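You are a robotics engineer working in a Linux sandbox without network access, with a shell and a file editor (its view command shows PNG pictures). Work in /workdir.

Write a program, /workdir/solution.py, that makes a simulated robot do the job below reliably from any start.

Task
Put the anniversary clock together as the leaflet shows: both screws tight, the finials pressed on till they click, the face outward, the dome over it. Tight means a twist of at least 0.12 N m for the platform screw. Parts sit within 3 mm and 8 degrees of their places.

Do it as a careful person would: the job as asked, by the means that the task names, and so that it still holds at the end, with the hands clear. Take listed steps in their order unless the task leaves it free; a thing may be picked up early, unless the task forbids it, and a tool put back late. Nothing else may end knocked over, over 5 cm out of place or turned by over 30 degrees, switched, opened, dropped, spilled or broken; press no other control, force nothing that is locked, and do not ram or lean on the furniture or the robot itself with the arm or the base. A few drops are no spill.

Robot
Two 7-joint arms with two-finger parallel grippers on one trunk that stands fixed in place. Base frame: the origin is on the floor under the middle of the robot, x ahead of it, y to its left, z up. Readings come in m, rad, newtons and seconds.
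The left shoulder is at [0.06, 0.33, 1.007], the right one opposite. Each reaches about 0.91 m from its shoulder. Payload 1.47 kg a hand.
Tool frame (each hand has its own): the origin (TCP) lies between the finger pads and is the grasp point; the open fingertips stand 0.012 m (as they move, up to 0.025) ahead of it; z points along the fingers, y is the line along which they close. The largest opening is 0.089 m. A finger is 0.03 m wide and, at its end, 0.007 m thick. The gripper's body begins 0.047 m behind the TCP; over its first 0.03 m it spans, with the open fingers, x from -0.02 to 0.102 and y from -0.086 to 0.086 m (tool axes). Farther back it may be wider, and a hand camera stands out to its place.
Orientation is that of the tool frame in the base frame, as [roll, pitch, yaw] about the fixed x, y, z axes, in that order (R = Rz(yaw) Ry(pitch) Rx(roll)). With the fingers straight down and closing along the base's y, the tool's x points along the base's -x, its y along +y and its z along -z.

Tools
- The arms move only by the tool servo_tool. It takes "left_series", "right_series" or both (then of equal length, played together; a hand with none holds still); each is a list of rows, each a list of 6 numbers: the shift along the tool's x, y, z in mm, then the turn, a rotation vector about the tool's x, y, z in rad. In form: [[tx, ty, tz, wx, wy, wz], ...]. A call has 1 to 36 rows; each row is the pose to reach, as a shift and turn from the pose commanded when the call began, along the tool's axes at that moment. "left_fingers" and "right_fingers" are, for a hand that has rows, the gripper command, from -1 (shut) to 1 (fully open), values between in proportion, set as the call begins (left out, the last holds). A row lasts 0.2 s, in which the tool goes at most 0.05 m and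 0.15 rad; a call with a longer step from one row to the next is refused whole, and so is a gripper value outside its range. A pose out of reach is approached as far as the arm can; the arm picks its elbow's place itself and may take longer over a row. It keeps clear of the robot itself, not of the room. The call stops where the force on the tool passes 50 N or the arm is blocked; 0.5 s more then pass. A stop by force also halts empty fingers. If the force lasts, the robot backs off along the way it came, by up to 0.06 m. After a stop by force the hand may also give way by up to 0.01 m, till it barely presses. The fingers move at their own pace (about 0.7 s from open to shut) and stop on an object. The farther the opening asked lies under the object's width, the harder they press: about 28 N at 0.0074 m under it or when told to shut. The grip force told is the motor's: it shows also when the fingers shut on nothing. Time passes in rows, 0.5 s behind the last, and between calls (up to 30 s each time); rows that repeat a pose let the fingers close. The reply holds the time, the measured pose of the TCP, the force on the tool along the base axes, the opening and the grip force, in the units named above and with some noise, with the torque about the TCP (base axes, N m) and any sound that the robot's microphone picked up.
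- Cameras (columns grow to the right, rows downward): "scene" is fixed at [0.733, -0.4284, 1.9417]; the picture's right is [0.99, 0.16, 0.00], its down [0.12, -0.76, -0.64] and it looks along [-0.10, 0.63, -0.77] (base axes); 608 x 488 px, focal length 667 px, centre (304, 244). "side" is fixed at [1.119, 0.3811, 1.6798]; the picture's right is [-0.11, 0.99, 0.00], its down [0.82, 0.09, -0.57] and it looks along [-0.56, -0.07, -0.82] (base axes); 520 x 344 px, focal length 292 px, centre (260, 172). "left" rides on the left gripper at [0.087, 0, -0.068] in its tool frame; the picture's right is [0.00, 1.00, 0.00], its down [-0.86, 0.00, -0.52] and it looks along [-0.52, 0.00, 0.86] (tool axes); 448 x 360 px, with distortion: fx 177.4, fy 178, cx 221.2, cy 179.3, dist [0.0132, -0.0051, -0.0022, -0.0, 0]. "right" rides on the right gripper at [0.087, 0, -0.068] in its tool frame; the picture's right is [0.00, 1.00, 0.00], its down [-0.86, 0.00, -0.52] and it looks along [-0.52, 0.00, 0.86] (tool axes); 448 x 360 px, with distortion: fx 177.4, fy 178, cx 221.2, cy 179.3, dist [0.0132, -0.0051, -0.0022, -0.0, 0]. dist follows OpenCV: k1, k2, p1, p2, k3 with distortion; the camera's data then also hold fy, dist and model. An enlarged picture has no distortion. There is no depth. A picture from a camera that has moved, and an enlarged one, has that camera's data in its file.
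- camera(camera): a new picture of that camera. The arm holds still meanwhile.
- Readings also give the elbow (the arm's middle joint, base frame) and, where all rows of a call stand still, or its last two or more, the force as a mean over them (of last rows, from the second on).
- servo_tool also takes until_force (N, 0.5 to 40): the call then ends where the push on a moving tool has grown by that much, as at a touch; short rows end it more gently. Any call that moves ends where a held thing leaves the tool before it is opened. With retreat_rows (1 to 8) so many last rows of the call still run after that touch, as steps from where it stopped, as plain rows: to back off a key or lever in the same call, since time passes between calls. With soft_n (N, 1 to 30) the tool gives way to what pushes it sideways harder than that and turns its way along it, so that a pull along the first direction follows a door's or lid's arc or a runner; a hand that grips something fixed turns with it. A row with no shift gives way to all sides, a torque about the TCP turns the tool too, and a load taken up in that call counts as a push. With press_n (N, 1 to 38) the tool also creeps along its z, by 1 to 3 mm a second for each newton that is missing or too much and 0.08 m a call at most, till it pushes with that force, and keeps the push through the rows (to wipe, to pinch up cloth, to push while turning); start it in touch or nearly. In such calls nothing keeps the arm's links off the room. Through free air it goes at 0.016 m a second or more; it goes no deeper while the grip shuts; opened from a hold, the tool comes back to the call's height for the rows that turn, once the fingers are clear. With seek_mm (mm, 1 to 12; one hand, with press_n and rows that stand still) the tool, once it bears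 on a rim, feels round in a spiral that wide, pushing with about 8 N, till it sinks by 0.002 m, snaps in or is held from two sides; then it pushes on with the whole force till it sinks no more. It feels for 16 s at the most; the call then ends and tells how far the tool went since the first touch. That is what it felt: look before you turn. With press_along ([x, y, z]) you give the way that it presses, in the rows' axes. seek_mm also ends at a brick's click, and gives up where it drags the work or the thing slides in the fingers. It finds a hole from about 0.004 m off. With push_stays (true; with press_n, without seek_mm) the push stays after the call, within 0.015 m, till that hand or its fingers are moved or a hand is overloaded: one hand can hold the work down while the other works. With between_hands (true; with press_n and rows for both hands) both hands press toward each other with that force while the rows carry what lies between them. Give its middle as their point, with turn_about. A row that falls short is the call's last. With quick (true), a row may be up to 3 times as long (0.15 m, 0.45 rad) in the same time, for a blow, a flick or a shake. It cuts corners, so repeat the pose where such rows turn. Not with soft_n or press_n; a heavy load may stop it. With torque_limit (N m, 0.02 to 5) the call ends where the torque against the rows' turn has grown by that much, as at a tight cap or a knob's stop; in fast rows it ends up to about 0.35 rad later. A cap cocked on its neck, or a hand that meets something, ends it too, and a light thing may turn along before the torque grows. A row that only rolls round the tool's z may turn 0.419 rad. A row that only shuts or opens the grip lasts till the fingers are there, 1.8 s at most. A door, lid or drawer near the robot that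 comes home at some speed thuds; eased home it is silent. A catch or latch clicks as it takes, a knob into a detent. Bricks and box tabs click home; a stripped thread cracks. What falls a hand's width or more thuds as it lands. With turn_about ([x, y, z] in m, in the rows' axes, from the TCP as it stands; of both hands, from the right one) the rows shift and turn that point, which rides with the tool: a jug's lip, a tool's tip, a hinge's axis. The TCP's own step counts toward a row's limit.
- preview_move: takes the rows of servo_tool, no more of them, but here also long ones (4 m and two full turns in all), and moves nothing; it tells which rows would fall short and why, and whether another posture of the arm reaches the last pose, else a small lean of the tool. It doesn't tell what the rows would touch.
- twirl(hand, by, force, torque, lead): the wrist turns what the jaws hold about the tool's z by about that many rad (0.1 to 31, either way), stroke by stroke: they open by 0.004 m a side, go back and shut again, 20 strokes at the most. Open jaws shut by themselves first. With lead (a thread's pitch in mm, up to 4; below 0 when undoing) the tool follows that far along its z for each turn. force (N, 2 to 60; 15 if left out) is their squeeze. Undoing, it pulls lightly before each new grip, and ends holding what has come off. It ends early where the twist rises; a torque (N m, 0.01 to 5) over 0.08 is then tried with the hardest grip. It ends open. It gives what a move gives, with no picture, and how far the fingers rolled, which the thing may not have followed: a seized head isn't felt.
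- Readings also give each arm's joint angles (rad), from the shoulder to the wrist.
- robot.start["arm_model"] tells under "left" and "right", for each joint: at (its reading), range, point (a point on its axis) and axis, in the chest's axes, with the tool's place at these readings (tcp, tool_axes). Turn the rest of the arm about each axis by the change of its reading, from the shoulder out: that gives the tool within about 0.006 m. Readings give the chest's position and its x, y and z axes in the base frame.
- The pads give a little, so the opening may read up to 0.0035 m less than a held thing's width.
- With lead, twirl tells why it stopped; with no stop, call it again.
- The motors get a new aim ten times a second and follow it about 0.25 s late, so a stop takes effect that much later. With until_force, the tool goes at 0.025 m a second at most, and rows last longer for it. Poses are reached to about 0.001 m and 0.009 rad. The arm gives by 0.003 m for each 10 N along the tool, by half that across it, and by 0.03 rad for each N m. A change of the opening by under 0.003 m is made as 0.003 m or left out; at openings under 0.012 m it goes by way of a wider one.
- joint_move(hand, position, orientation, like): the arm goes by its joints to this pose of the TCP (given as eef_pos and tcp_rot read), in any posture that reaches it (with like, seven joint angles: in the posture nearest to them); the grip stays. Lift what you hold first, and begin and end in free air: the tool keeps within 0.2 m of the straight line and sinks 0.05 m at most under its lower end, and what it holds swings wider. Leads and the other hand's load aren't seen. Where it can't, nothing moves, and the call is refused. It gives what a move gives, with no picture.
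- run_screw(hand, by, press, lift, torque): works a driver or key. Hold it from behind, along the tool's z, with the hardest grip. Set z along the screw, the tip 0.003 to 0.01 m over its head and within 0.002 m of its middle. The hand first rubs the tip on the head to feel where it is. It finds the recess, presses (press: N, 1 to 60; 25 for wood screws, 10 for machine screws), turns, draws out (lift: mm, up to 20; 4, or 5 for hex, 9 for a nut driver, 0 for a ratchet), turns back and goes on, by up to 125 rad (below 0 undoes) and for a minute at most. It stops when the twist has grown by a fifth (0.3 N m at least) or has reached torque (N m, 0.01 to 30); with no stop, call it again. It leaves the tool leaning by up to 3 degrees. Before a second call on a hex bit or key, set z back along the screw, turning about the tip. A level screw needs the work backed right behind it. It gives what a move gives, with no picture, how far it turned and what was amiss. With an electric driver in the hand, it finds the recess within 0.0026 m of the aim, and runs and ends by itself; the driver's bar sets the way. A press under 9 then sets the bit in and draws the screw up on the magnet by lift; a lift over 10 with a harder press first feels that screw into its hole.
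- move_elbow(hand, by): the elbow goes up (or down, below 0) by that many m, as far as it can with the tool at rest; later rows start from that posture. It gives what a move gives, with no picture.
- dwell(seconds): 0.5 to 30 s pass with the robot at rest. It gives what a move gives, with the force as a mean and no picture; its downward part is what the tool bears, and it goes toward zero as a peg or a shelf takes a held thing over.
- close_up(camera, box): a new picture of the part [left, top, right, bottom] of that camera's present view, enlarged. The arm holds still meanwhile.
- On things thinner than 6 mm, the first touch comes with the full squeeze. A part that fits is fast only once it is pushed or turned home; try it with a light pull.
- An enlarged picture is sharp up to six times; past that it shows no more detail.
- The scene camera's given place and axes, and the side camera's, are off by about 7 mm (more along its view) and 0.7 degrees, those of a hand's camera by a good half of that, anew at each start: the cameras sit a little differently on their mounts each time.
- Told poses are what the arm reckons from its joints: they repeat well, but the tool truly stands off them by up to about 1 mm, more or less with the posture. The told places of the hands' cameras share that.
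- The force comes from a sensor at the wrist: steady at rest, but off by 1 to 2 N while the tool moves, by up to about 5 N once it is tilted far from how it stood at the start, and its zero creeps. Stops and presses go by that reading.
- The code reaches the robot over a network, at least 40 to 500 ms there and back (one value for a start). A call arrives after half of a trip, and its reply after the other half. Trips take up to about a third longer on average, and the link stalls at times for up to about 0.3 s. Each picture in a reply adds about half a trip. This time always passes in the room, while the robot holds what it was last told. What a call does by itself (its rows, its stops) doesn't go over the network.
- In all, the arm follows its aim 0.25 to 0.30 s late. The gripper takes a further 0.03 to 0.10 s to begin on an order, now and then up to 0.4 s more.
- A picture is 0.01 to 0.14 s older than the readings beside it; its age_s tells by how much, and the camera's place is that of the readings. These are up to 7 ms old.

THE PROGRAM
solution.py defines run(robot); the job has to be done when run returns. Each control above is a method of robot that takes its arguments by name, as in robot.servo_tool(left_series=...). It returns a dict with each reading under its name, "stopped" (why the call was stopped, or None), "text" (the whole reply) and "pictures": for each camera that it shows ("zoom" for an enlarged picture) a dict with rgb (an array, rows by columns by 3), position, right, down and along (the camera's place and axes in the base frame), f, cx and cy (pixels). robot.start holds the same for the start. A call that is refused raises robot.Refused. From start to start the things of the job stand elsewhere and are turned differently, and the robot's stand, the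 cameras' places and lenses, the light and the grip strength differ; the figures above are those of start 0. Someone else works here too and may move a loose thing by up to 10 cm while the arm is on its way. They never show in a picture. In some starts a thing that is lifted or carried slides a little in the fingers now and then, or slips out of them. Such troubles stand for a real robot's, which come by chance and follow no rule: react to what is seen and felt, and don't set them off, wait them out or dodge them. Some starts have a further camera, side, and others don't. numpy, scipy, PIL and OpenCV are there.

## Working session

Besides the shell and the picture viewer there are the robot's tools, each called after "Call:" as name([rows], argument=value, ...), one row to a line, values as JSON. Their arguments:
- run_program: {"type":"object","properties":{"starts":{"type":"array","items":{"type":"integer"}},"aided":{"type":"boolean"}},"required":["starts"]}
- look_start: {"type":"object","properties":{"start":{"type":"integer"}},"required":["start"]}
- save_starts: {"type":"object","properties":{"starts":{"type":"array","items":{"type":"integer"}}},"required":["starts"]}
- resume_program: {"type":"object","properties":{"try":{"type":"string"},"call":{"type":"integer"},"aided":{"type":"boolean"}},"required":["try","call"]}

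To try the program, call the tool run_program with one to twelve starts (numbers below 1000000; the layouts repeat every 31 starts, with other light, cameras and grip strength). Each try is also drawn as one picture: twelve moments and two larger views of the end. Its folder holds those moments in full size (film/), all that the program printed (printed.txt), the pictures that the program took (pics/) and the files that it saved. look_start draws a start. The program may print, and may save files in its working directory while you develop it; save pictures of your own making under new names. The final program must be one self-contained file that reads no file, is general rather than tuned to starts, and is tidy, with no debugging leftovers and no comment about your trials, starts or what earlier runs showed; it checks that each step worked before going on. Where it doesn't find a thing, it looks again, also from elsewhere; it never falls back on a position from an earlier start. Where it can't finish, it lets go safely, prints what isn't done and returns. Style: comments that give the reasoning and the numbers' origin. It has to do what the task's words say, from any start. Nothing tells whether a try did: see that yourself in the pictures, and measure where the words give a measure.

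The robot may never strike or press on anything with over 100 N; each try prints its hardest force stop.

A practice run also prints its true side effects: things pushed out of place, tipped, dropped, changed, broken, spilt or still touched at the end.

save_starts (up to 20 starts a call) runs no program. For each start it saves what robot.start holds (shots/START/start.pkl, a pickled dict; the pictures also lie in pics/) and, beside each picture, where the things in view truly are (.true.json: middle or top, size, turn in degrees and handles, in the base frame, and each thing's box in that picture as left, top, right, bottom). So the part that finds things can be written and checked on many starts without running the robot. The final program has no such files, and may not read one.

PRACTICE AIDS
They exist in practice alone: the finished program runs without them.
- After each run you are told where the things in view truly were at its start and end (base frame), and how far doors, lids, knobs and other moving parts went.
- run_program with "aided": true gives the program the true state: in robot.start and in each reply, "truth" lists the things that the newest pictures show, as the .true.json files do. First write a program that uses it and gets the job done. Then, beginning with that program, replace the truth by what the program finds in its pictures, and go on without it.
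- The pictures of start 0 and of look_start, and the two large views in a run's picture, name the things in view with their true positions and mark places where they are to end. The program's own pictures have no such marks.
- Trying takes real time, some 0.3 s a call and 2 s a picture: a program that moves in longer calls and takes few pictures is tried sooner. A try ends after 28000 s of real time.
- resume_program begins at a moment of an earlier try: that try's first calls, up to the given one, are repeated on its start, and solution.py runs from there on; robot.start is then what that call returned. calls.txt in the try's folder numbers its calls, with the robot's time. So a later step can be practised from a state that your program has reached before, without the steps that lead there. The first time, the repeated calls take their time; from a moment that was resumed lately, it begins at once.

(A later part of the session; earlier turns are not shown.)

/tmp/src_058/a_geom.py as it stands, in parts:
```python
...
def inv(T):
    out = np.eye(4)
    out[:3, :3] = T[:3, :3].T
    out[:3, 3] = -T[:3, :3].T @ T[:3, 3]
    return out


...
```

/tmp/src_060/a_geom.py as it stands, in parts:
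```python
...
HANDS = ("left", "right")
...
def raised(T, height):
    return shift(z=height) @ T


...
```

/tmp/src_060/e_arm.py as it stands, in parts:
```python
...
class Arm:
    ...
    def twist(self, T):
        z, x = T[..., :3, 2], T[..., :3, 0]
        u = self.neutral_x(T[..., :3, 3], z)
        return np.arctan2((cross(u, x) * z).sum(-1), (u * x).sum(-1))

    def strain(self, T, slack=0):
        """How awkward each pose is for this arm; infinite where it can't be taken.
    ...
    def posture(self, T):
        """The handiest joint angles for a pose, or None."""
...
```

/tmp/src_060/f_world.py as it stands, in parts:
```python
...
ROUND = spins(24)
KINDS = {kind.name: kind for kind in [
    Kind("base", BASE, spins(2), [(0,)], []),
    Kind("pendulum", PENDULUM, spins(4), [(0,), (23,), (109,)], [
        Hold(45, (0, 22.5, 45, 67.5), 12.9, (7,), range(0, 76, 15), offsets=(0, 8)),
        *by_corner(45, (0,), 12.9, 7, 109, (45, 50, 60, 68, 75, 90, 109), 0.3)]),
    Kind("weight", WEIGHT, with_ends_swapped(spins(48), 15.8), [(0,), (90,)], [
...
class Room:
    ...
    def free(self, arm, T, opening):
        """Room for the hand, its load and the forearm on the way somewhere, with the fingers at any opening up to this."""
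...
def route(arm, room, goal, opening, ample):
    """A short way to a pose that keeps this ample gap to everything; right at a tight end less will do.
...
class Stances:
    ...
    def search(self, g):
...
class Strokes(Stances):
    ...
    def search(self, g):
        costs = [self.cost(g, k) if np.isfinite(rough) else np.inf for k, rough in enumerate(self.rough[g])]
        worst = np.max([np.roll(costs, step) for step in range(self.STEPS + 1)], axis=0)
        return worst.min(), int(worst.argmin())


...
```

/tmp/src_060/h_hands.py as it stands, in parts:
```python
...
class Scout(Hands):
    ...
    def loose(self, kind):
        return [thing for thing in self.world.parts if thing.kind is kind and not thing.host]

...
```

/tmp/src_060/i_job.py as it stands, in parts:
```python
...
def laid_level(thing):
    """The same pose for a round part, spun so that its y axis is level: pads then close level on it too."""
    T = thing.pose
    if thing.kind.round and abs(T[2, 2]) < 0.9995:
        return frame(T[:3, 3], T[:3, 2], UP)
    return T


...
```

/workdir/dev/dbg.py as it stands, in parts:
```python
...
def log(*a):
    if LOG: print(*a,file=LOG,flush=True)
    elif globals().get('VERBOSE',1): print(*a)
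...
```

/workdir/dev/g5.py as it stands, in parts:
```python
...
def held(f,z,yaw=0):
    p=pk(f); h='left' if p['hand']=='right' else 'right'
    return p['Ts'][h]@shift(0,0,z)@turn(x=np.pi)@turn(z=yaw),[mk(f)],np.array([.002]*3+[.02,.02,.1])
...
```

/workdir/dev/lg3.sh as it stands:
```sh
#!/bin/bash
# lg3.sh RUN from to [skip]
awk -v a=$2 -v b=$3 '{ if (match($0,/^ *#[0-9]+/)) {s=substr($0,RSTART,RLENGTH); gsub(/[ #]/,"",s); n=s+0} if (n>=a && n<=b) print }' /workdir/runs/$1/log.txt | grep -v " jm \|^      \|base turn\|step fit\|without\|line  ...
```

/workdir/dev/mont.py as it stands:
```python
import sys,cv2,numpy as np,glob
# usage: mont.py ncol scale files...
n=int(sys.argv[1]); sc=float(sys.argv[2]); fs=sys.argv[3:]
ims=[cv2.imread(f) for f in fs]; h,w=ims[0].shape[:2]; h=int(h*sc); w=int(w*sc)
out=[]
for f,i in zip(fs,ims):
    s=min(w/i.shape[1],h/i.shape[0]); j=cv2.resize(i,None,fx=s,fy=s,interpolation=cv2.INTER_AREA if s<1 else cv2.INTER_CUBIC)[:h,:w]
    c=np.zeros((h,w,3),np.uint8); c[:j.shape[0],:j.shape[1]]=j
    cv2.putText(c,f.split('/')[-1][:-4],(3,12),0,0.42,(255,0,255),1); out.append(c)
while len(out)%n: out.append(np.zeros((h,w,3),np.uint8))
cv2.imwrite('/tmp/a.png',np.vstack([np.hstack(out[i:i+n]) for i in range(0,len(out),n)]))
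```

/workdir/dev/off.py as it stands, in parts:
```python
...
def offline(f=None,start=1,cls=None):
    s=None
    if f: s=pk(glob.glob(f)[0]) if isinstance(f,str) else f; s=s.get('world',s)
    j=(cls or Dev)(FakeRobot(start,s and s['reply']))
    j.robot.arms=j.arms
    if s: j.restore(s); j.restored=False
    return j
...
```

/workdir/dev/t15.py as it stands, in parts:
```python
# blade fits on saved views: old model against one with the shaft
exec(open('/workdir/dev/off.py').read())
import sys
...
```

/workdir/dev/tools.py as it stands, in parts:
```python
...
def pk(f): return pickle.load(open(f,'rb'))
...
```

```bash
cd /workdir; sed -n '/^#915/,/^#926/p' runs/060_start13/log.txt | cut -c1-170; N=$(grep "step fit the finial" runs/060_start19/log.txt | head -1 | sed 's/#\([0-9]*\).*/\1/'); W=150 dev/lg3.sh 060_start19 $N 1500 "stroke\|pressed" | head -60
```

```text
#915 t=1168 blade bit [375.2 429.3 859.9] tilt 0.2 0.34 [-0.33 -0.04 -0.  ]
TROUBLE the driver's blade is not where it should be ['work', 'tighten', 'drive', 'sight_blade']
   #917 jm left dt 2.1 dq 0.37 dp 0.17 miss 0.06 1.1 [-0.3 -0.2 -0.   1.5  0.   1.8  0. ]  
   #919 jm left dt 9.0 dq 2.04 dp 0.42 miss 0.01 0.4 [-1.2  0.5  0.7  2.4 -0.2 -0.2 -0.4]  
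#922 t=1192 set down True [ 0.27  0.02 -0.72]
#926 t=1198 step tighten the screws
#881 confirm movement [671.9 101.6 857.5] tilt 0.7 0.8014 [ -0.32 -0.42 0.39 -13.33 -0.09 0.98]
#881 plan finial left 0.1875 right 3.6213 direct [ -6.5 0. 29.57 -0. -2617.99 -0. ]
#889 examine finial [ 755.1 -287.1 754.1] tilt 90.6 0.8539
#889 plan finial left 0.1875 right 3.4605 direct [ -6.5 0. 29.57 -0. -2617.99 -0. ]
#893 last look finial [ 755. -287.2 754. ] tilt 90.5 0.8767 0.9474
#896 grip finial 0.0117 0.0119 [ 0.05 -0.02 -0.27 -0.95 -3.18 1.41]
#902 in hand finial [653.8 96.7 905.7] tilt 0.3 0.8354 [-0.06 0.14 -0.65 0.7 -0.39 -0.4 ]
#904 host movement [672.5 101.6 857.3] tilt 0.0 0.6918 [-0.98 -0.21 0.22 -1.01 -0.45 2.95]
#906 mark bit [656.6 96.3 875.3] tilt 0.0 0.7931 [ 0.89 -0.28 0. ] 0.4
#909 lowered True [0.04 0.56 7.31] [-1.4 0.9 1. ]
#910 lowered True [0.14 0.66 7.11] [-1.1 1.1 1.5]
#911 sought None [-3.16 0.96 1.51] [1.1 0.3 8.9]
#914 in hand finial [650.3 98.3 899.8] tilt 0.4 0.825 [-0.19 0.16 -1.16 1.38 -0.02 -0.8 ]
#916 host movement [673.1 101.8 857.3] tilt 0.1 0.7094 [ 0.45 -0.51 -0.01 -0.82 -0. -32.17]
#918 mark bit [658.7 96.9 875.3] tilt 0.1 0.7586 [ 1.92 -0.37 -0. ] 0.3474
#923 lowered True [-0.06 0.17 7.43] [-0.7 1.5 1.4]
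#924 lowered True [0.04 0.27 7.43] [-1.1 0.7 1.5]
#925 sought None [-0.06 0.97 6.03] [-1. 1.1 9.2]
#927 in hand finial [656.7 97. 897.5] tilt 0.3 0.4409 [-0.26 0.39 -1.33 3.14 0.18 -1.83]
#929 host movement [672.8 101.4 857.3] tilt 0.1 0.7317 [ 2.16 0.22 -0.02 -0.82 0.32 14.72]
#931 mark bit [658. 96.2 875.2] tilt 0.1 0.7333 [ 1.67 -0.33 -0. ] 0.3536
#936 lowered True [0.35 0.14 6.16] [-0.7 0.7 0.9]
#937 lowered True [ 0.95 -0.06 3.96] [-0.8 1.5 1.1]
#940 confirm finial [657.6 95.6 888.5] tilt 0.4 0.1868 [ 0.43 -0.58 1.06 4.2 2.27 0. ]
#944 confirm finial [657.6 96.2 888.4] tilt 4.0 0.1418 [ 0.94 -1.04 0.93 -64.14 -33.2 0.04]
#948 confirm finial [658.3 95.9 888. ] tilt 2.3 0.1341 [ 0.8 -0.84 0.59 -36.41 20.82 -0.01]
TROUBLE the finial has not stayed in its place 'bring', 'insert', 'confirm']
#1041 survey table 0.7402 
#1059 plan finial left 0.1873 left 12.2267 staged [ 1.03 -7.25 23.35 -1966.83 597.87 1524.82]
#1068 examine finial [770.6 323.4 758.9] tilt 90.1 0.2316
#1072 examine finial [769.8 319.6 755.8] tilt 90.5 0.3131
TROUBLE the finial is not where it was 'bring', 'take', 'examine']
#1155 survey table 0.7402 
#1235 survey table 0.7402 
#1262 on seat finial [691.2 93.3 890.3] tilt 6.5 0.165 [ -1.03 4.31 2.87 98.66 -58.28 -0.13]
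#1271 on seat finial [654.9 97.4 885.6] tilt 10.5 0.1667 [ 3.15 0.7 -1.68 43.95 -177.22 0.78]
#1271 plan finial left 0.1873 right 2.7076 direct [ -21.5 0. 20.91 0. 1570.8 0. ]
#1279 examine finial [ 626.5 -237.6 754.1] tilt 90.9 0.9
#1279 plan finial left 0.1873 right 2.483 direct [ -21.5 0. 20.91 0. 1570.8 0. ]
#1283 last look finial [ 626.7 -237.7 754.2] tilt 90.9 0.8627 0.9406
#1286 grip finial 0.0117 0.0119 [ 0.32 -0.3 -0.66 -4.56 -1.02 0.04]
 #1288 REFUSED joint_move it found no way there; nothing moved [ 0.93 0.61 -0.17 1.87 -2.44 0.97 2.81] from [0.155, 0.538, 0.023, 1.759, -0.031, 0.853
#1292 in hand finial [655.3 97. 905.5] tilt 0.1 0.5606 [-0.08 -0.01 -0.19 -0. -0.45 -0.19]
#1294 host movement [671.4 101.4 857.2] tilt 0.1 0.8148 [ 0.99 1.01 -0.01 -0.36 1.22 20.09]
#1296 mark bit [654.3 96.2 875.2] tilt 0.1 0.8519 [-0.06 0.06 -0. ] 0.816
#1301 lowered True [ 0.3 -0.27 2.29] [-2. 0.2 1.2]
#1305 confirm finial [655.6 96.1 888.6] tilt 1.1 0.8246 [ -1.09 0.66 1.14 14.2 -13.99 -0. ]
#1305 step press finial 2 home
#1312 host movement [672.3 101.9 857.2] tilt 0.1 0.6404 [ -0.83 -0.53 0.01 0.38 -0.35 -19.69]
#1314 touched 0.01 [ 0.33 -0.23 2.56] [1.2 0. 0.3] 0.0
 #1331 servo_tool heard snap stopped None
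#1335 confirm finial [654.1 97.3 888.1] tilt 0.6 0.8571 [ 0.81 -0.31 0.64 10.92 1.8 0. ]
#1345 on seat finial [686.5 96.8 891. ] tilt 20.6 0.1765 [ -2.45 1.26 4.47 141.39 330.64 -0.46]
TROUBLE the part is nowhere to be seen 'bring', 'take']
#1422 survey table 0.7402 
#1498 survey table 0.7402 
```

```bash
cd /workdir; ls runs/060_start19/ | grep "n090[2-6]\|n091\|n092\|n093\|n094" | grep jpg | tr '\n' ' '; python dev/mont.py 4 0.9 runs/060_start19/n{0902_inhand_finial,0904_host_movement,0906_mark_bit,0916_host_movement,0918_mark_bit,0931_mark_bit,0940_confirm_finial,0944_confirm_finial}0.jpg
```

```text
n0902_inhand_finial0.jpg n0904_host_movement0.jpg n0906_mark_bit0.jpg n0914_inhand_finial0.jpg n0916_host_movement0.jpg n0918_mark_bit0.jpg n0927_inhand_finial0.jpg n0929_host_movement0.jpg n0931_mark_bit0.jpg n0940_confirm_finial0.jpg n0944_confirm_finial0.jpg n0948_confirm_finial0.jpg 
```

View /tmp/a.png

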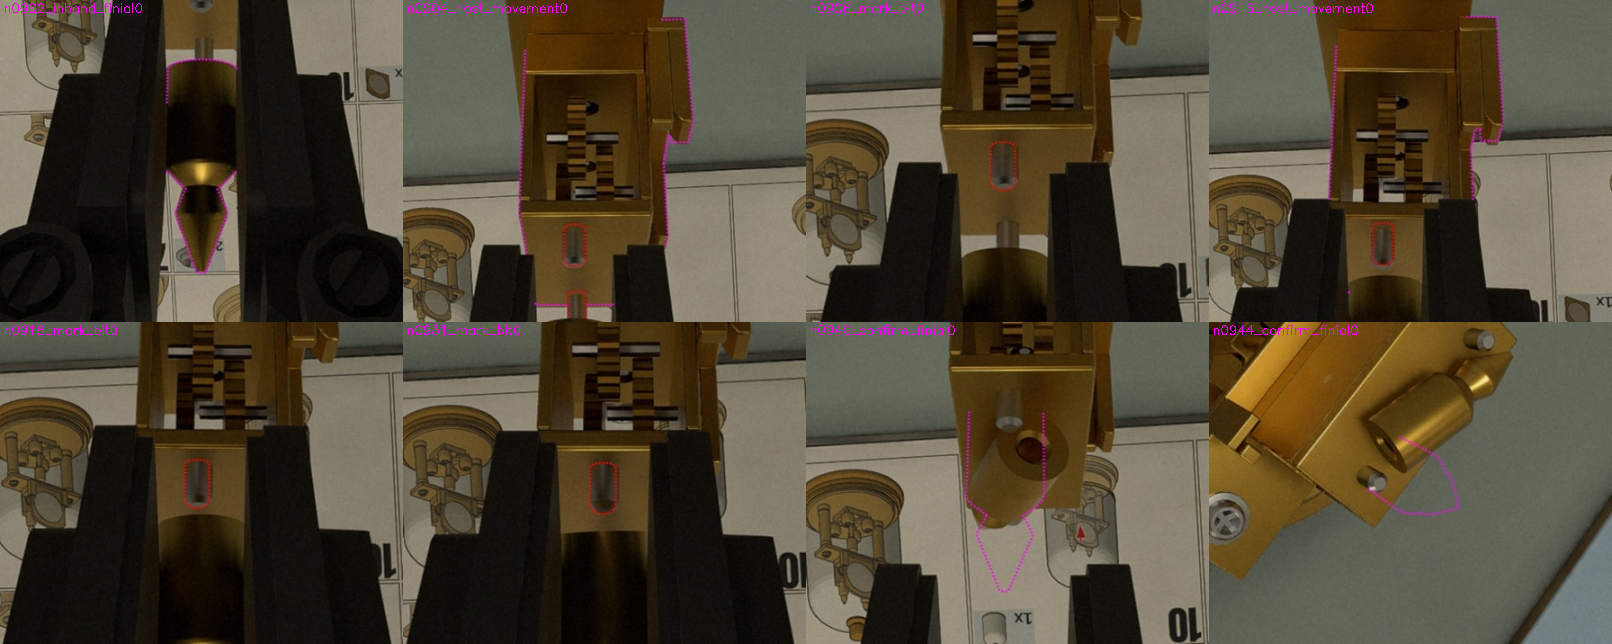

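```bash
cd /workdir; cat > /tmp/g1.py <<'E'
import glob,re,sys
kind=sys.argv[1]
for r in sorted(glob.glob('/workdir/runs/05[789]_start*')+glob.glob('/workdir/runs/06*_start*')):
    cur=None; out=[]
    for l in open(r+'/log.txt'):
        if ' grip '+kind in l: cur=[]; out.append(cur)
        elif ' grip ' in l or ' step ' in l: cur=None
        elif cur is not None:
            if ' mark ' in l:
                m=re.search(r'\] tilt \S+ (\S+) \[(.*?)\] (\S+)',l); cur.append('| sz%.2f m%.1f'%(float(m.group(3)),sum(float(x)**2 for x in m.group(2).split())**.5))
            m=re.search(r'(lowered|sought|stood) \S+ \[(.*?)\]',l)
            if m: cur.append(m.group(1)[:2]+'%.1f'%float(m.group(2).split()[2]))
    print(r[14:].replace('start',''),' ;; '.join(' '.join(c) for c in out if c))
E
python /tmp/g1.py finial | grep "|"; sed -n 1,66p src/f_world.py; grep -n '"finial"' -A3 src/f_world.py; grep -n "^FINIAL" -A2 src/c_models.py
```

```text
# ---------------------------------------------------------------- kinds of part, and how each can be held

OPEN_BY = 6 * MM    # round a part that is to be picked up
LET_GO_BY = 4 * MM  # from one that is set down


def spins(n):
    return np.array([turn(z=2 * np.pi * k / n) for k in range(n)])


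class Grip:
    """The tool's pose in a part's frame when the pads, this far apart, hold it at this point."""

    def __init__(self, pose, point, width, cost, rough=False):
        self.pose, self.point, self.width, self.cost = pose, point, width, cost
        self.rough = rough    # the part may turn anyhow as the fingers close, and tip over as they open
        self.let_go_by = 0.02 if rough else LET_GO_BY
        self.axial, self.camera_high = pose[2, 2] < -0.999, pose[2, 0] > -0.72


class Hold:
    """A place to pinch (mm): its height and x in the part, azimuths of the closing line, width between the pads.

    depths: how far the fingertips may pass that place, the best first; leans: the angles (degrees)
    that the fingers may make with the part's axis; offsets: how far the place may lie off the pads' middle.
    """

    axes = np.eye(4)

    def __init__(self, height, azimuths, width, depths, leans=range(0, 91, 15), cost=0.0, offsets=(0, 6, 10), x=0):
        self.point, self.azimuths, self.width, self.depths = np.array([x, 0, height]) * MM, azimuths, width, depths
        self.leans, self.cost, self.offsets = leans, cost, offsets

    def grips(self, solid):
        point, width = self.point, self.width * MM
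        boxes = hand_boxes(width)
        for bearing, lean, offset, depth in itertools.product(
                self.azimuths, {s * a for a in self.leans for s in SIDES},
                {s * x for x in self.offsets for s in SIDES}, self.depths):
            pose = (shift(*point) @ self.axes @ turn(z=np.radians(bearing - 90)) @ turn(y=np.pi + np.radians(lean))
                    @ shift(-offset * MM, 0, depth * MM - fingertip(width)))
            gaps = box_gaps(solid.cloud, pose, boxes, 1)
            if gaps[:3].min() > -0.4 * MM and gaps[3:].min() > 4 * MM:
                yield Grip(pose, point, width, self.cost + abs(lean) / 90 + (offset / 16) ** 2
                           + 0.25 * self.depths.index(depth))


class EndHold(Hold):
    """By both ends: the only hold on a round part that lies crosswise so far away that the hand must lean out to it."""

    axes = frame([0, 0, 0], [1, 0, 0], [0, 1, 0])

    def __init__(self, length):
        super().__init__(length / 2, (90, 270), length, (4.5, 3.2), (0,), 1.5, (0, 8, 11.5))


def by_corner(height, azimuths, width, over, tilt, leans, cost, x=0):
    """Holds for a part that lies with its axis so tilted and the place so high over the ground.

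    Leaning fingers reach that low only with their round corners.
    """
    above = over - FINGER_CORNER - np.clip(0.2 * over + 0.28, 0.7, 2)
    return [Hold(height, azimuths, width, (FINGER_CORNER + above * np.cos(slant),), (lean,), cost,
                 (FINGER_HALF - FINGER_CORNER - above * np.sin(slant),), x)
            for lean in leans for slant in [np.radians(abs(tilt - lean))]]

77:        self.count = {"weight": 4, "pillar": 2, "screw": 2, "finial": 2}.get(name, 1)
78-        self.round, self.rests = len(symmetry) > 4, [self.resting(*rest) for rest in rests]
79-
80-    def resting(self, tilt, side=0):
--
123:    Kind("finial", FINIAL, ROUND, [(0,), (90,)], [
124-        Hold(10, (90,), 11.7, (6.5, 4), range(0, 151, 15), offsets=(0, 7, 11.5)), EndHold(31)]),
125-    Kind("face", FACE, spins(1), [(90, 270), (90, 90)], [
126-        Hold(42, (0, 180), 49.6, (7, 4), (0, 15, 30, 45), offsets=(0, 9)),
48:FINIAL_PIN = Solid([pin((0, 0), 0, 6.5)])
49:FINIAL = Solid([turned([(5.85, 0), (5.85, 16.1), (2.5, 19.1)]), turned([(2.5, 19.1), (4.1, 22.5), (0.7, 31)])])
50-
51-# The dial is on the face's -y side.Traceback (most recent call last):
  File "/tmp/g1.py", line 10, in <module>
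    m=re.search(r'\] tilt \S+ (\S+) \[(.*?)\] (\S+)',l); cur.append('| sz%.2f m%.1f'%(float(m.group(3)),sum(float(x)**2 for x in m.group(2).split())**.5))
                                                                                            ^^^^^^^
AttributeError: 'NoneType' object has no attribute 'group'
```

```bash
cd /workdir; sed -i "s/cur.append('| sz/m and cur.append('| sz/" /tmp/g1.py; python /tmp/g1.py finial | grep "|"; echo; python /tmp/g1.py weight | grep "^06\|^059"
```

```text
058_1 | sz0.81 m0.4 lo6.4 lo5.7 so2.1 ;; | sz0.81 m0.2 lo5.3 lo5.1 so2.1
058_2 | sz0.84 m0.1 lo1.9 ;; | sz0.81 m0.1 lo2.1
058_6 | sz0.79 m0.2 lo5.6 lo2.3 ;; | sz0.79 m0.1 lo2.5 lo2.6 so1.7
058_7 | sz0.81 m0.2 lo7.8 lo3.1 so2.8 | sz0.79 m0.0
059_34 | sz0.42 m1.8 lo7.5 lo7.2 | sz0.40 m0.3 lo7.3 lo7.2 so2.0 ;; | sz0.82 m0.2 lo6.0 lo6.7 so1.8 ;; | sz0.81 m0.1 lo4.3 lo4.7 so1.8
059_35 | sz0.81 m0.3 lo2.1 ;; | sz0.81 m0.4 lo2.5
059_38 | sz0.81 m0.2 lo2.9 ;; | sz0.81 m0.4 lo2.3
059_43 | sz0.81 m0.1 lo7.8 lo6.5 so2.9 ;; | sz0.80 m0.2 lo2.4
059_8 | sz0.81 m0.3 lo2.1 ;; | sz0.81 m0.4 lo5.7 lo2.3
059_9 | sz0.81 m0.1 lo5.4 lo4.4 so1.6 ;; | sz0.82 m0.1 lo4.9 lo2.1
060_11 | sz0.82 m0.5 lo5.7 lo2.4 ;; | sz0.82 m0.3 lo6.1 lo5.9 so0.8
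060_14 | sz0.82 m0.4 lo1.4 ;; | sz0.81 m0.2 lo1.5
060_15 | sz0.81 m0.7 lo8.9 lo9.1 | sz0.80 m0.7 lo9.0 lo8.9 so3.7 ;; | sz0.82 m0.5 lo8.4 lo8.7 so3.6
060_16 | sz0.81 m0.1 lo7.0 lo6.5 so2.4 ;; | sz0.81 m0.2 lo7.3 lo6.5 so2.1
060_18 | sz0.38 m0.4 lo6.5 lo3.1 ;; | sz0.82 m3.6 lo7.3 lo6.8 so5.7 ;; | sz0.83 m0.2 lo6.4 lo6.4 so2.4 ;; | sz0.79 m0.1 lo5.2 lo2.6
060_19 | sz0.40 m0.9 lo7.3 lo7.1 so1.5 | sz0.35 m2.0 lo7.4 lo7.4 so6.0 | sz0.35 m1.7 lo6.2 lo4.0 ;; | sz0.82 m0.1 lo2.3
060_36 | sz0.81 m0.1 lo4.6 lo1.9 ;; | sz0.81 m0.1 lo5.3 lo2.2

059_11 lo1.4 ;; lo1.0 ;; lo0.9 ;; lo0.8
059_34 lo1.6 ;; lo12.3 lo0.9 ;; lo1.0 ;; lo0.4
059_35 lo0.9 ;; lo0.5 ;; lo1.4 ;; lo0.4
059_36 lo1.3 ;; lo1.6 ;; lo1.8
059_38 lo1.2 ;; lo12.5 lo0.4 ;; lo0.8 ;; lo0.3
059_43 lo3.6 lo-0.4 ;; lo-0.3 ;; lo1.3 ;; lo-0.1
059_8 lo1.8 ;; lo1.3 ;; lo0.5 ;; lo1.1
059_9 lo1.2 ;; lo3.9 lo0.8 ;; lo15.7 lo13.3 ;; lo0.9
060_11 lo1.1 ;; lo0.7 ;; lo2.8 lo2.7 ;; lo12.2 lo0.6
060_13 lo1.2 ;; lo1.2 ;; lo1.2 ;; lo12.0 lo0.8
060_14 lo1.2 ;; lo1.1 ;; lo0.6 ;; lo1.3
060_15 lo1.4 ;; lo0.9 ;; lo1.6 ;; lo0.8
060_16 lo1.6 ;; lo-0.2 ;; lo1.4 ;; lo0.4
060_18 lo12.8 lo12.5 so-0.2 ;; lo1.1 ;; lo0.9 ;; lo0.8
060_19 lo0.9 ;; lo1.1 ;; lo0.7 ;; lo12.5 lo1.0
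060_36 lo1.0 ;; lo15.2 lo14.8 so-0.0 ;; lo1.5 ;; lo0.9
```

```bash
cd /workdir; N=$(grep "step fit the finial" runs/060_start18/log.txt | head -1 | sed 's/#\([0-9]*\).*/\1/'); W=130 dev/lg3.sh 060_start18 $N 1330 "stroke\|pressed\|last look\| grip " | head -50; echo; grep -B12 "TROUBLE no free" runs/060_start18/log.txt | grep -v stroke | cut -c1-150 | tail -6; grep -A6 "TROUBLE no free" runs/060_start18/log.txt | cut -c1-150
```

```text
#916 confirm movement [423.3 484.5 856.9] tilt 0.4 0.9172 [-0.17 0.41 0.33 6.85 -1.64 -1.8 ]
#916 plan finial left 0.1814 left 4.4113 direct [ -6.5 0. 29.57 -0. -2617.99 -0. ]
#924 examine finial [660.3 205.7 753.6] tilt 91.0 0.9144
#924 plan finial left 0.1814 left 4.4362 direct [ -6.5 0. 29.57 -0. -2617.99 -0. ]
 #933 REFUSED joint_move it found no way there; nothing moved [-0.08 -0.08 0.04 2.29 -0.52 1.2 -0.93] from [0.724, 0.609, -0.309, 
#937 in hand finial [422.3 466.1 903.4] tilt 0.2 0.8649 [ 0.37 -0.07 1.21 0.06 -0.62 -0.04]
#939 host movement [422.5 485.1 856.8] tilt 0.0 0.6748 [-0.43 -0.75 0.24 0.08 -0.28 -6.91]
#941 mark bit [421.2 467.7 874.8] tilt 0.0 0.8276 [-0.25 0.29 0. ] 0.3818
#945 lowered True [ 0.81 -0.26 6.45] [ 0.1 -0.1 0.2]
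#946 lowered True [ 0.11 -0.06 3.15] [ 0.3 -0.2 1.4]
#950 confirm finial [421.3 467.9 889.3] tilt 0.3 0.914 [ 0.23 -0.22 2.27 -1.92 5.59 -0. ]
#955 confirm finial [421.8 467.2 889.7] tilt 0.5 0.932 [-0.45 -0.39 2.62 -6.97 -3.2 -0. ]
#959 confirm finial [421.7 467. 889.5] tilt 0.4 0.8608 [-0.65 -0.27 2.47 -6.12 -2.56 -0. ]
#959 plan finial left 0.1808 left 2.7706 direct [ -21.5 0. 20.91 0. 1570.8 0. ]
#967 examine finial [649.5 245.1 754. ] tilt 90.1 0.9454
#967 plan finial left 0.1808 left 2.7185 direct [ -21.5 0. 20.91 0. 1570.8 0. ]
#981 in hand finial [433.9 498.9 905.3] tilt 0.2 0.9298 [ 0.02 0.04 -0.12 -0. -3.56 -0.62]
#983 host movement [422.6 484.6 856.9] tilt 0.1 0.7222 [ 0.59 0.56 0.09 -1.27 0.94 -8.03]
#985 mark bit [436.8 496.2 874.9] tilt 0.1 0.7778 [ 2.83 -2.19 -0. ] 0.825
#988 lowered True [0.25 0.22 7.32] [-0.1 0. 0.5]
#989 lowered True [ 0.25 -0.08 6.82] [-0.2 -0.2 0.1]
#990 sought None [1.75 0.22 5.72] [-2.8 -1.3 8.1]
#993 in hand finial [439.2 495.5 902.4] tilt 10.1 0.8472 [ 0.53 -0.02 -0.05 0.03 -179.53 -0.48]
#995 host movement [425.1 482.7 856.9] tilt 0.1 0.2105 [-0.19 -0.34 -0.01 0.07 -0.44 1.61]
TROUBLE the movement is not where it was 'bring', 'insert', 'measure_host', 'follow']
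#1001 set down True [-0.3 0.01 -0.08]
#1094 survey table 0.7398 
 #1156 REFUSED joint_move it found no way there; nothing moved [ 1.56 -0.04 0.01 1.99 -0.88 1.08 -1.38] from [0.967, -0.131, 0.061
#1170 survey table 0.7398 
#1192 on seat finial [434.8 498.4 884.4] tilt 10.1 0.253 [ -1.63 -1.83 -2.51 -120.44 126.12 0.09]
#1200 on seat finial [422.7 467. 889.5] tilt 0.2 1.0 [-0.08 0.13 2.37 0.25 1.8 0. ]
#1200 plan finial left 0.1846 left 2.7356 direct [ -21.5 0. 20.91 0. 1570.8 0. ]
#1208 examine finial [650.1 244.9 753.6] tilt 89.9 0.9609
#1208 plan finial left 0.1846 left 2.7378 direct [ -21.5 0. 20.91 0. 1570.8 0. ]
#1222 in hand finial [434.7 498.4 906.5] tilt 0.3 0.8636 [-0.13 -0. -0.76 0. -2.9 0.14]
#1224 host movement [422.8 484.6 856.9] tilt 0.1 0.8413 [ 0.44 -0.65 0.05 -1.18 -0.19 27.81]
#1226 mark bit [433.8 498.5 874.9] tilt 0.1 0.8148 [ 0.04 -0.16 0. ] 0.832
#1232 lowered True [0.17 0.39 6.36] [-0.3 0.1 -0.1]
#1233 lowered True [0.17 0.39 6.36] [-0.4 0.1 0.1]
#1234 sought None [-0.83 -0.71 2.36] [-0.7 2.4 8.3]
#1238 confirm finial [434.5 497.7 888.6] tilt 0.7 0.9821 [-0.83 0.3 1.44 0.4 -9.65 0. ]
#1238 step press finial 1 home
#1244 host movement [423. 484. 856.9] tilt 0.1 0.967 [ 0.41 0.29 0. 0.5 0.15 -14.17]
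#1246 touched 0.0071 [ 0.55 -0.25 2.83] [0. 0.1 0.8] 0.0
 #1272 servo_tool heard snap stopped None
#1276 confirm finial [433.8 497.8 887.6] tilt 0.4 0.78 [ 0.19 0.22 0.4 -5.85 4.77 0. ]
#1276 plan finial left 0.1911 left 0.3322 direct [ 0. 0. 28.41 -0. -3141.59 -0. ]
#1284 examine finial [422.2 466.1 889.6] tilt 0.0 0.9412
#1284 plan finial left 0.1911 left 0.2538 direct [ 0. 0. 28.41 -0. -3141.59 -0. ]
#1296 in hand finial [422.1 465.5 905.4] tilt 0.2 0.6957 [-0.04 0.08 -0.45 2.28 2.2 0. ]

   #765 jm left dt 3.4 dq 1.00 dp 0.27 miss 0.01 0.2 [-0.3 -0.2  0.   1.5 -0.   1.8 -0. ]  
TROUBLE no free way for the hand ['work', 'tighten', 'put_back', 'set_down', 'travel', 'cross_over']
TROUBLE no free way for the hand ['work', 'tighten', 'put_back', 'set_down', 'travel', 'cross_over']
   #767 jm left dt 9.5 dq 0.92 dp 0.22 miss 0.01 1.0 [-0.9 -0.3  0.4  2.3 -0.   0.9 -0.2]  
   #768 jm left dt 3.2 dq 1.25 dp 0.22 miss 0.03 0.2 [-1.6  0.4  0.7  2.6 -0.5 -0.4 -0.3]  
#771 t=1232 set down True [ 0.31 -0.2  -0.25]
#775 t=1240 step fit the movement (1 to go)
   #776 jm left dt 4.1 dq 0.99 dp 0.13 miss 0.05 0.7 [-1.2 -0.1  0.6  2.2 -0.1  0.8 -0. ]  
   #777 jm left dt 1.8 dq 0.75 dp 0.13 miss 0.30 0.5 [-0.4  0.   0.   1.7 -0.   1.4  0. ]  
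```

```bash
cd /workdir; ls runs/060_start18/ | grep "n07[3-7].*pkl\|^s07" | tr '\n' ' '; grep -B14 "TROUBLE the screw's place" runs/060_start36/log.txt | grep -v "stroke\| jm " | cut -c1-150; grep -B5 "TROUBLE the driver's blade\|TROUBLE the screwdriver sl" runs/060_start15/log.txt | cut -c1-150; python dev/mont.py 4 0.9 runs/060_start18/n{0985,1226}_mark_bit0.jpg $(ls runs/060_start36/n*_mark_bit0.jpg | awk -F/n '$2+0>880 && $2+0<1000' | tail -2) $(ls runs/060_start15/n*_blade_bit0.jpg | awk -F/n '$2+0>1000 && $2+0<1100' | tail -4)
```

```text
n0736_blade_bit0.pkl n0739_blade_bit0.pkl n0741_mark_bit0.pkl s0775_movement1.pkl #962 t=1305 blade bit [614.9 112.1 860.4] tilt 0.7 0.8125 [-1.   -0.26 -0.02]
#965 t=1306 blade bit [616.6 112.7 859.6] tilt 0.1 0.9 [ 0.05 -0.1  -0.01]
#967 t=1306 mark bit [614.1 113.1 834.8] tilt 0.1 0.4203 [-2.47  2.03 -0.  ] 0.9511
TROUBLE the screw's place is not where it was ['work', 'tighten', 'drive', 'aim_at']
#665 t=1057 plan driver right 2.5379 0.1582 [   43.67     0.      27.1     -0.   -1692.97    -0.  ]
   #667 jm right dt 2.5 dq 1.42 dp 0.04 miss 0.03 0.3 [0.3 0.5 0.  1.7 0.  0.9 1.9]  
#670 t=1064 last look screwdriver [ 620.3 -137.5  762.4] tilt 82.5 0.7572 0.7347
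#673 t=1069 grip screwdriver 0.0288 0.0304 [-0.36 -0.52  0.03 -3.4  -1.31  1.4 ]
   #674 servo_tool heard None stopped stopped in row 6 (right hand): the held thing left the tool; the commanded pose is now the measured one
TROUBLE the screwdriver slipped out of the right hand ['work', 'tighten', 'take', 'pick', 'move', 'go', 'play', 'use']
--
#793 t=1170 last look screwdriver [ 621.4 -136.   762.3] tilt 83.1 0.7373 0.6871
#796 t=1175 grip screwdriver 0.0288 0.0304 [-0.17 -0.07 -0.07  1.27  2.27  0.69]
#797 t=1177 meeting [ 680.   -120.    879.72] [-0.02  0.72  0.7 ] -0.7731
   #798 jm right dt 2.0 dq 0.56 dp 0.13 miss 0.04 1.3 [-0.   0.6  0.2  1.4  0.6  1.1  1.5]  
#801 t=1180 blade bit [ 679.  -115.7  887.5] tilt 49.4 0.1429 [-1.11 -1.92  2.06]
TROUBLE the driver's blade is not where it should be ['work', 'tighten', 'take', 'hand_over', 'sight_blade']
```

View /tmp/a.png

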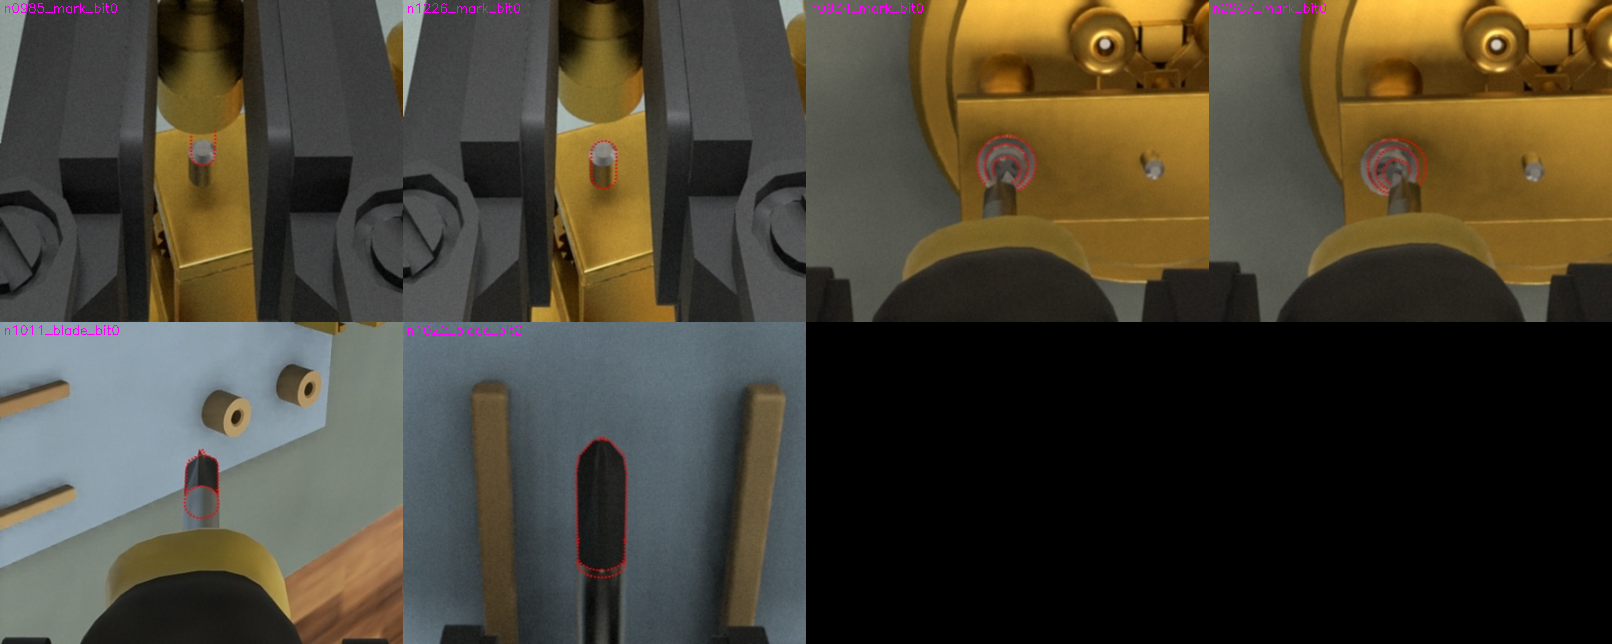

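```bash
cd /workdir; sed -n '/^#934/,/^#962/p' runs/060_start36/log.txt | cut -c1-110 | sed 's/  */ /g'; python dev/mont.py 2 0.8 runs/060_start15/n0801_blade_bit0.jpg runs/060_start15/n0793_lastlook_screwdriver0.jpg
```

```text
#934 t=1267 mark bit [616.6 111.1 834.8] tilt 0.1 0.8028 [-0.19 -0.07 -0. ] 0.9501
#935 t=1269 line up [-0.1 -0.45 -0.16]
#936 t=1271 line up [-0.1 -0.25 0.14]
#939 t=1276 stroke [-0.57 0.27 -1.45] [-1.58 0.04 -3.29] 0.0091
#940 t=1277 stroke [-0.37 -0.28 -1.85] [-1.69 -0.17 -5.05] -0.0005
#941 t=1279 stroke [ 0.49 -0.15 -2.14] [-0.92 -0.66 -8.36] 0.0079
#942 t=1280 stroke [ 0.77 -0.01 -2.03] [-0.09 0.57 -7.9 ] 0.0004
#943 t=1281 stroke [ 0.95 0.06 -2.02] [ 0.2 0.3 -9.37] -0.0099
#944 t=1282 stroke [ 0.81 -0.24 -1.71] [ 0.98 1.61 -7.97] 0.0042
#945 t=1284 stroke [ 0.74 -0.42 -1.7 ] [ 2.56 1.61 -6.81] -0.006
#946 t=1285 stroke [ 0.66 -0.35 -2.08] [ 3.02 1.73 -6.48] -0.0257
#947 t=1286 stroke [ 0.4 -0.26 -2.9 ] [ 3.29 1.57 -8.3 ] 0.0047
#948 t=1287 stroke [ 0.06 -0.1 -2.99] [ 3.26 1.09 -8.69] -0.015
#949 t=1288 stroke [-0.03 -0.13 -2.99] [ 4.05 1.12 -8.21] -0.0042
#950 t=1290 stroke [-0.21 -0.08 -3. ] [ 4.14 0.73 -7.99] -0.0062
#951 t=1291 stroke [-0.2 0.27 -3.02] [ 3.93 0.37 -9.07] 0.0219
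#952 t=1292 stroke [-0.07 0.34 -3.01] [ 4.01 -0.6 -8.94] 0.0596
#953 t=1293 stroke [-0.04 0.34 -3. ] [ 4.6 -1.2 -7.35] 0.1184
#954 t=1294 stroke [-0.24 0.61 -2.72] [ 3.66 -1.72 -8.28] 0.1757
#955 t=1296 stroke [-0.16 0.76 -2.72] [ 3.04 -0.66 -9.05] 0.1791
#956 t=1297 stroke [-0.11 0.74 -3.03] [ 3.03 -1.49 -4.64] 0.1264
#957 t=1298 stroke [-0.1 0.79 -3.03] [ 1.75 -3.56 -2.73] 0.13
#958 t=1299 stroke [-0.18 0.93 -2.95] [ 0.04 -4.02 0.69] 0.1482
#962 t=1305 blade bit [614.9 112.1 860.4] tilt 0.7 0.8125 [-1. -0.26 -0.02]
```

View /tmp/a.png

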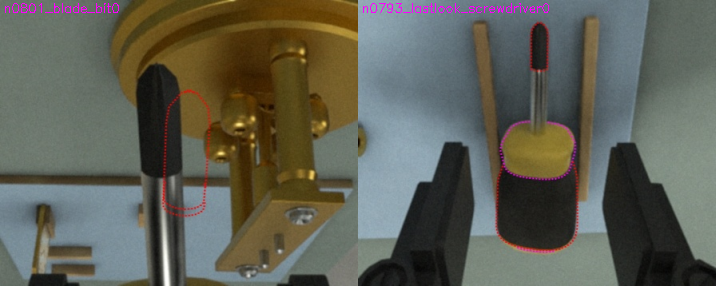

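```bash
cd /workdir; export OMP_NUM_THREADS=1 OPENBLAS_NUM_THREADS=1; grep "plan driver\|grip screwdriver" runs/060_start18/log.txt | cut -c1-150; grep -B8 "grip screwdriver" runs/060_start18/log.txt | grep " jm " | cut -c1-130
cat > /tmp/b7.py <<'E'
exec(open('/workdir/dev/off.py').read())
for f,st in (('/workdir/runs/060_start18/n0741_mark_bit0.pkl',18),('/workdir/runs/060_start13/n0915_blade_bit0.pkl',13)):
    d=pk(f); j=offline(d,st); arm=j.arms[HANDS.index(d['arm'])]; drv=j.loose(KINDS['screwdriver'])[0]; arm.held=(drv,d['held'][0][1])
    G=min((raised(laid_level(drv)@s@inv(arm.held[1]),.03) for s in ROUND),key=lambda T:T[2,2])
    room=j.room(arm); print(arm.name,G[:3,3],G[:3,2],G[:3,0],'strain',arm.strain(G),arm.strain(G,1),'posture',arm.posture(G),'free',room.free(arm,G,arm.opening),'rest',room.free(arm,arm.rest,arm.opening), 'twist',arm.twist(G))
    print([bool(route(arm,j.room(arm),G,arm.opening,g)) for g in(.012,.004)])
    for h in (0,.03,.06,.1,.15,.2,.3): print(h,arm.posture(raised(G,h)),'%.3f'%room.free(arm,raised(G,h),arm.opening))
E
python /tmp/b7.py
```

```text
#637 t=1034 plan driver left 3.2702 None [   47.74     0.      77.11    -0.   -2356.19    -0.  ]
#645 t=1044 plan driver left 3.3051 None [   47.74     0.      77.11    -0.   -2356.19    -0.  ]
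#653 t=1058 grip screwdriver 0.0346 0.0357 [ 0.24 -0.07  0.    0.5   3.09  0.3 ]
#1413 t=1995 grip screwdriver 0.0346 0.0357 [ 0.33  0.09  0.15 -1.61 -0.44 -4.19]
   #638 jm left dt 4.0 dq 0.92 dp 0.19 miss 0.13 0.3 [-0.2 -0.   0.2  2.5  0.9  0.7 -0.2]  
   #642 jm left dt 4.0 dq 1.97 dp 0.00 miss 0.11 0.3 [ 0.4  0.1 -0.2  2.5 -1.   0.6  0.3]  
   #647 jm left dt 3.4 dq 2.16 dp 0.05 miss 0.23 0.8 [-0.3  0.1  0.3  2.4  1.3  0.4 -1.9]  
   #1401 jm left dt 4.1 dq 1.50 dp 0.13 miss 0.10 0.3 [-1.1 -0.2  0.2  2.3  0.7  0.9 -0. ]  
   #1404 jm left dt 2.5 dq 0.97 dp 0.06 miss 0.03 1.2 [-0.7  0.4  0.   2.  -0.   0.7  0. ]  
   #1408 jm left dt 2.7 dq 0.43 dp 0.02 miss 0.00 0.6 [-0.7  0.3 -0.   2.1 -0.   0.7 -0.4]  
left [0.54 0.29 0.82] [ 0.48 -0.41 -0.77] [ 0.54 -0.56  0.63] strain 0.07669288274966968 0.07669288274966968 posture None free 0.0141751785 rest 0.02 twist 0.9586610343708709
[False, False]
0 None 0.014
0.03 [-0.28  0.09  0.31  2.45  1.45  0.39 -2.1 ] 0.020
0.06 [-0.12  0.    0.13  2.46  1.32  0.43 -1.95] 0.020
0.1 [ 0.08 -0.1  -0.08  2.47  1.13  0.47 -1.75] 0.020
0.15 [ 0.22 -0.21 -0.24  2.46  0.87  0.52 -1.51] 0.020
0.2 [ 0.21 -0.29 -0.24  2.4   0.7   0.61 -1.33] 0.020
0.3 [ 0.12 -0.36 -0.18  2.2   0.54  0.85 -1.12] 0.020
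left [0.57 0.26 0.82] [ 0.44 -0.44 -0.79] [ 0.55 -0.56  0.62] strain 0.07089948733590076 0.07089948733590076 posture None free 0.014796035 rest 0.02 twist 0.8862435916987594
[False, False]
0 None 0.015
0.03 [-0.35  0.19  0.44  2.33  1.27  0.36 -1.89] 0.020
0.06 [-0.22  0.1   0.29  2.34  1.18  0.43 -1.77] 0.020
0.1 [-0.05  0.01  0.1   2.34  1.05  0.5  -1.62] 0.020
0.15 [ 0.1  -0.09 -0.08  2.31  0.88  0.58 -1.43] 0.020
0.2 [ 0.17 -0.16 -0.15  2.26  0.73  0.67 -1.28] 0.020
0.3 [ 0.15 -0.22 -0.16  2.06  0.56  0.89 -1.07] 0.020
```

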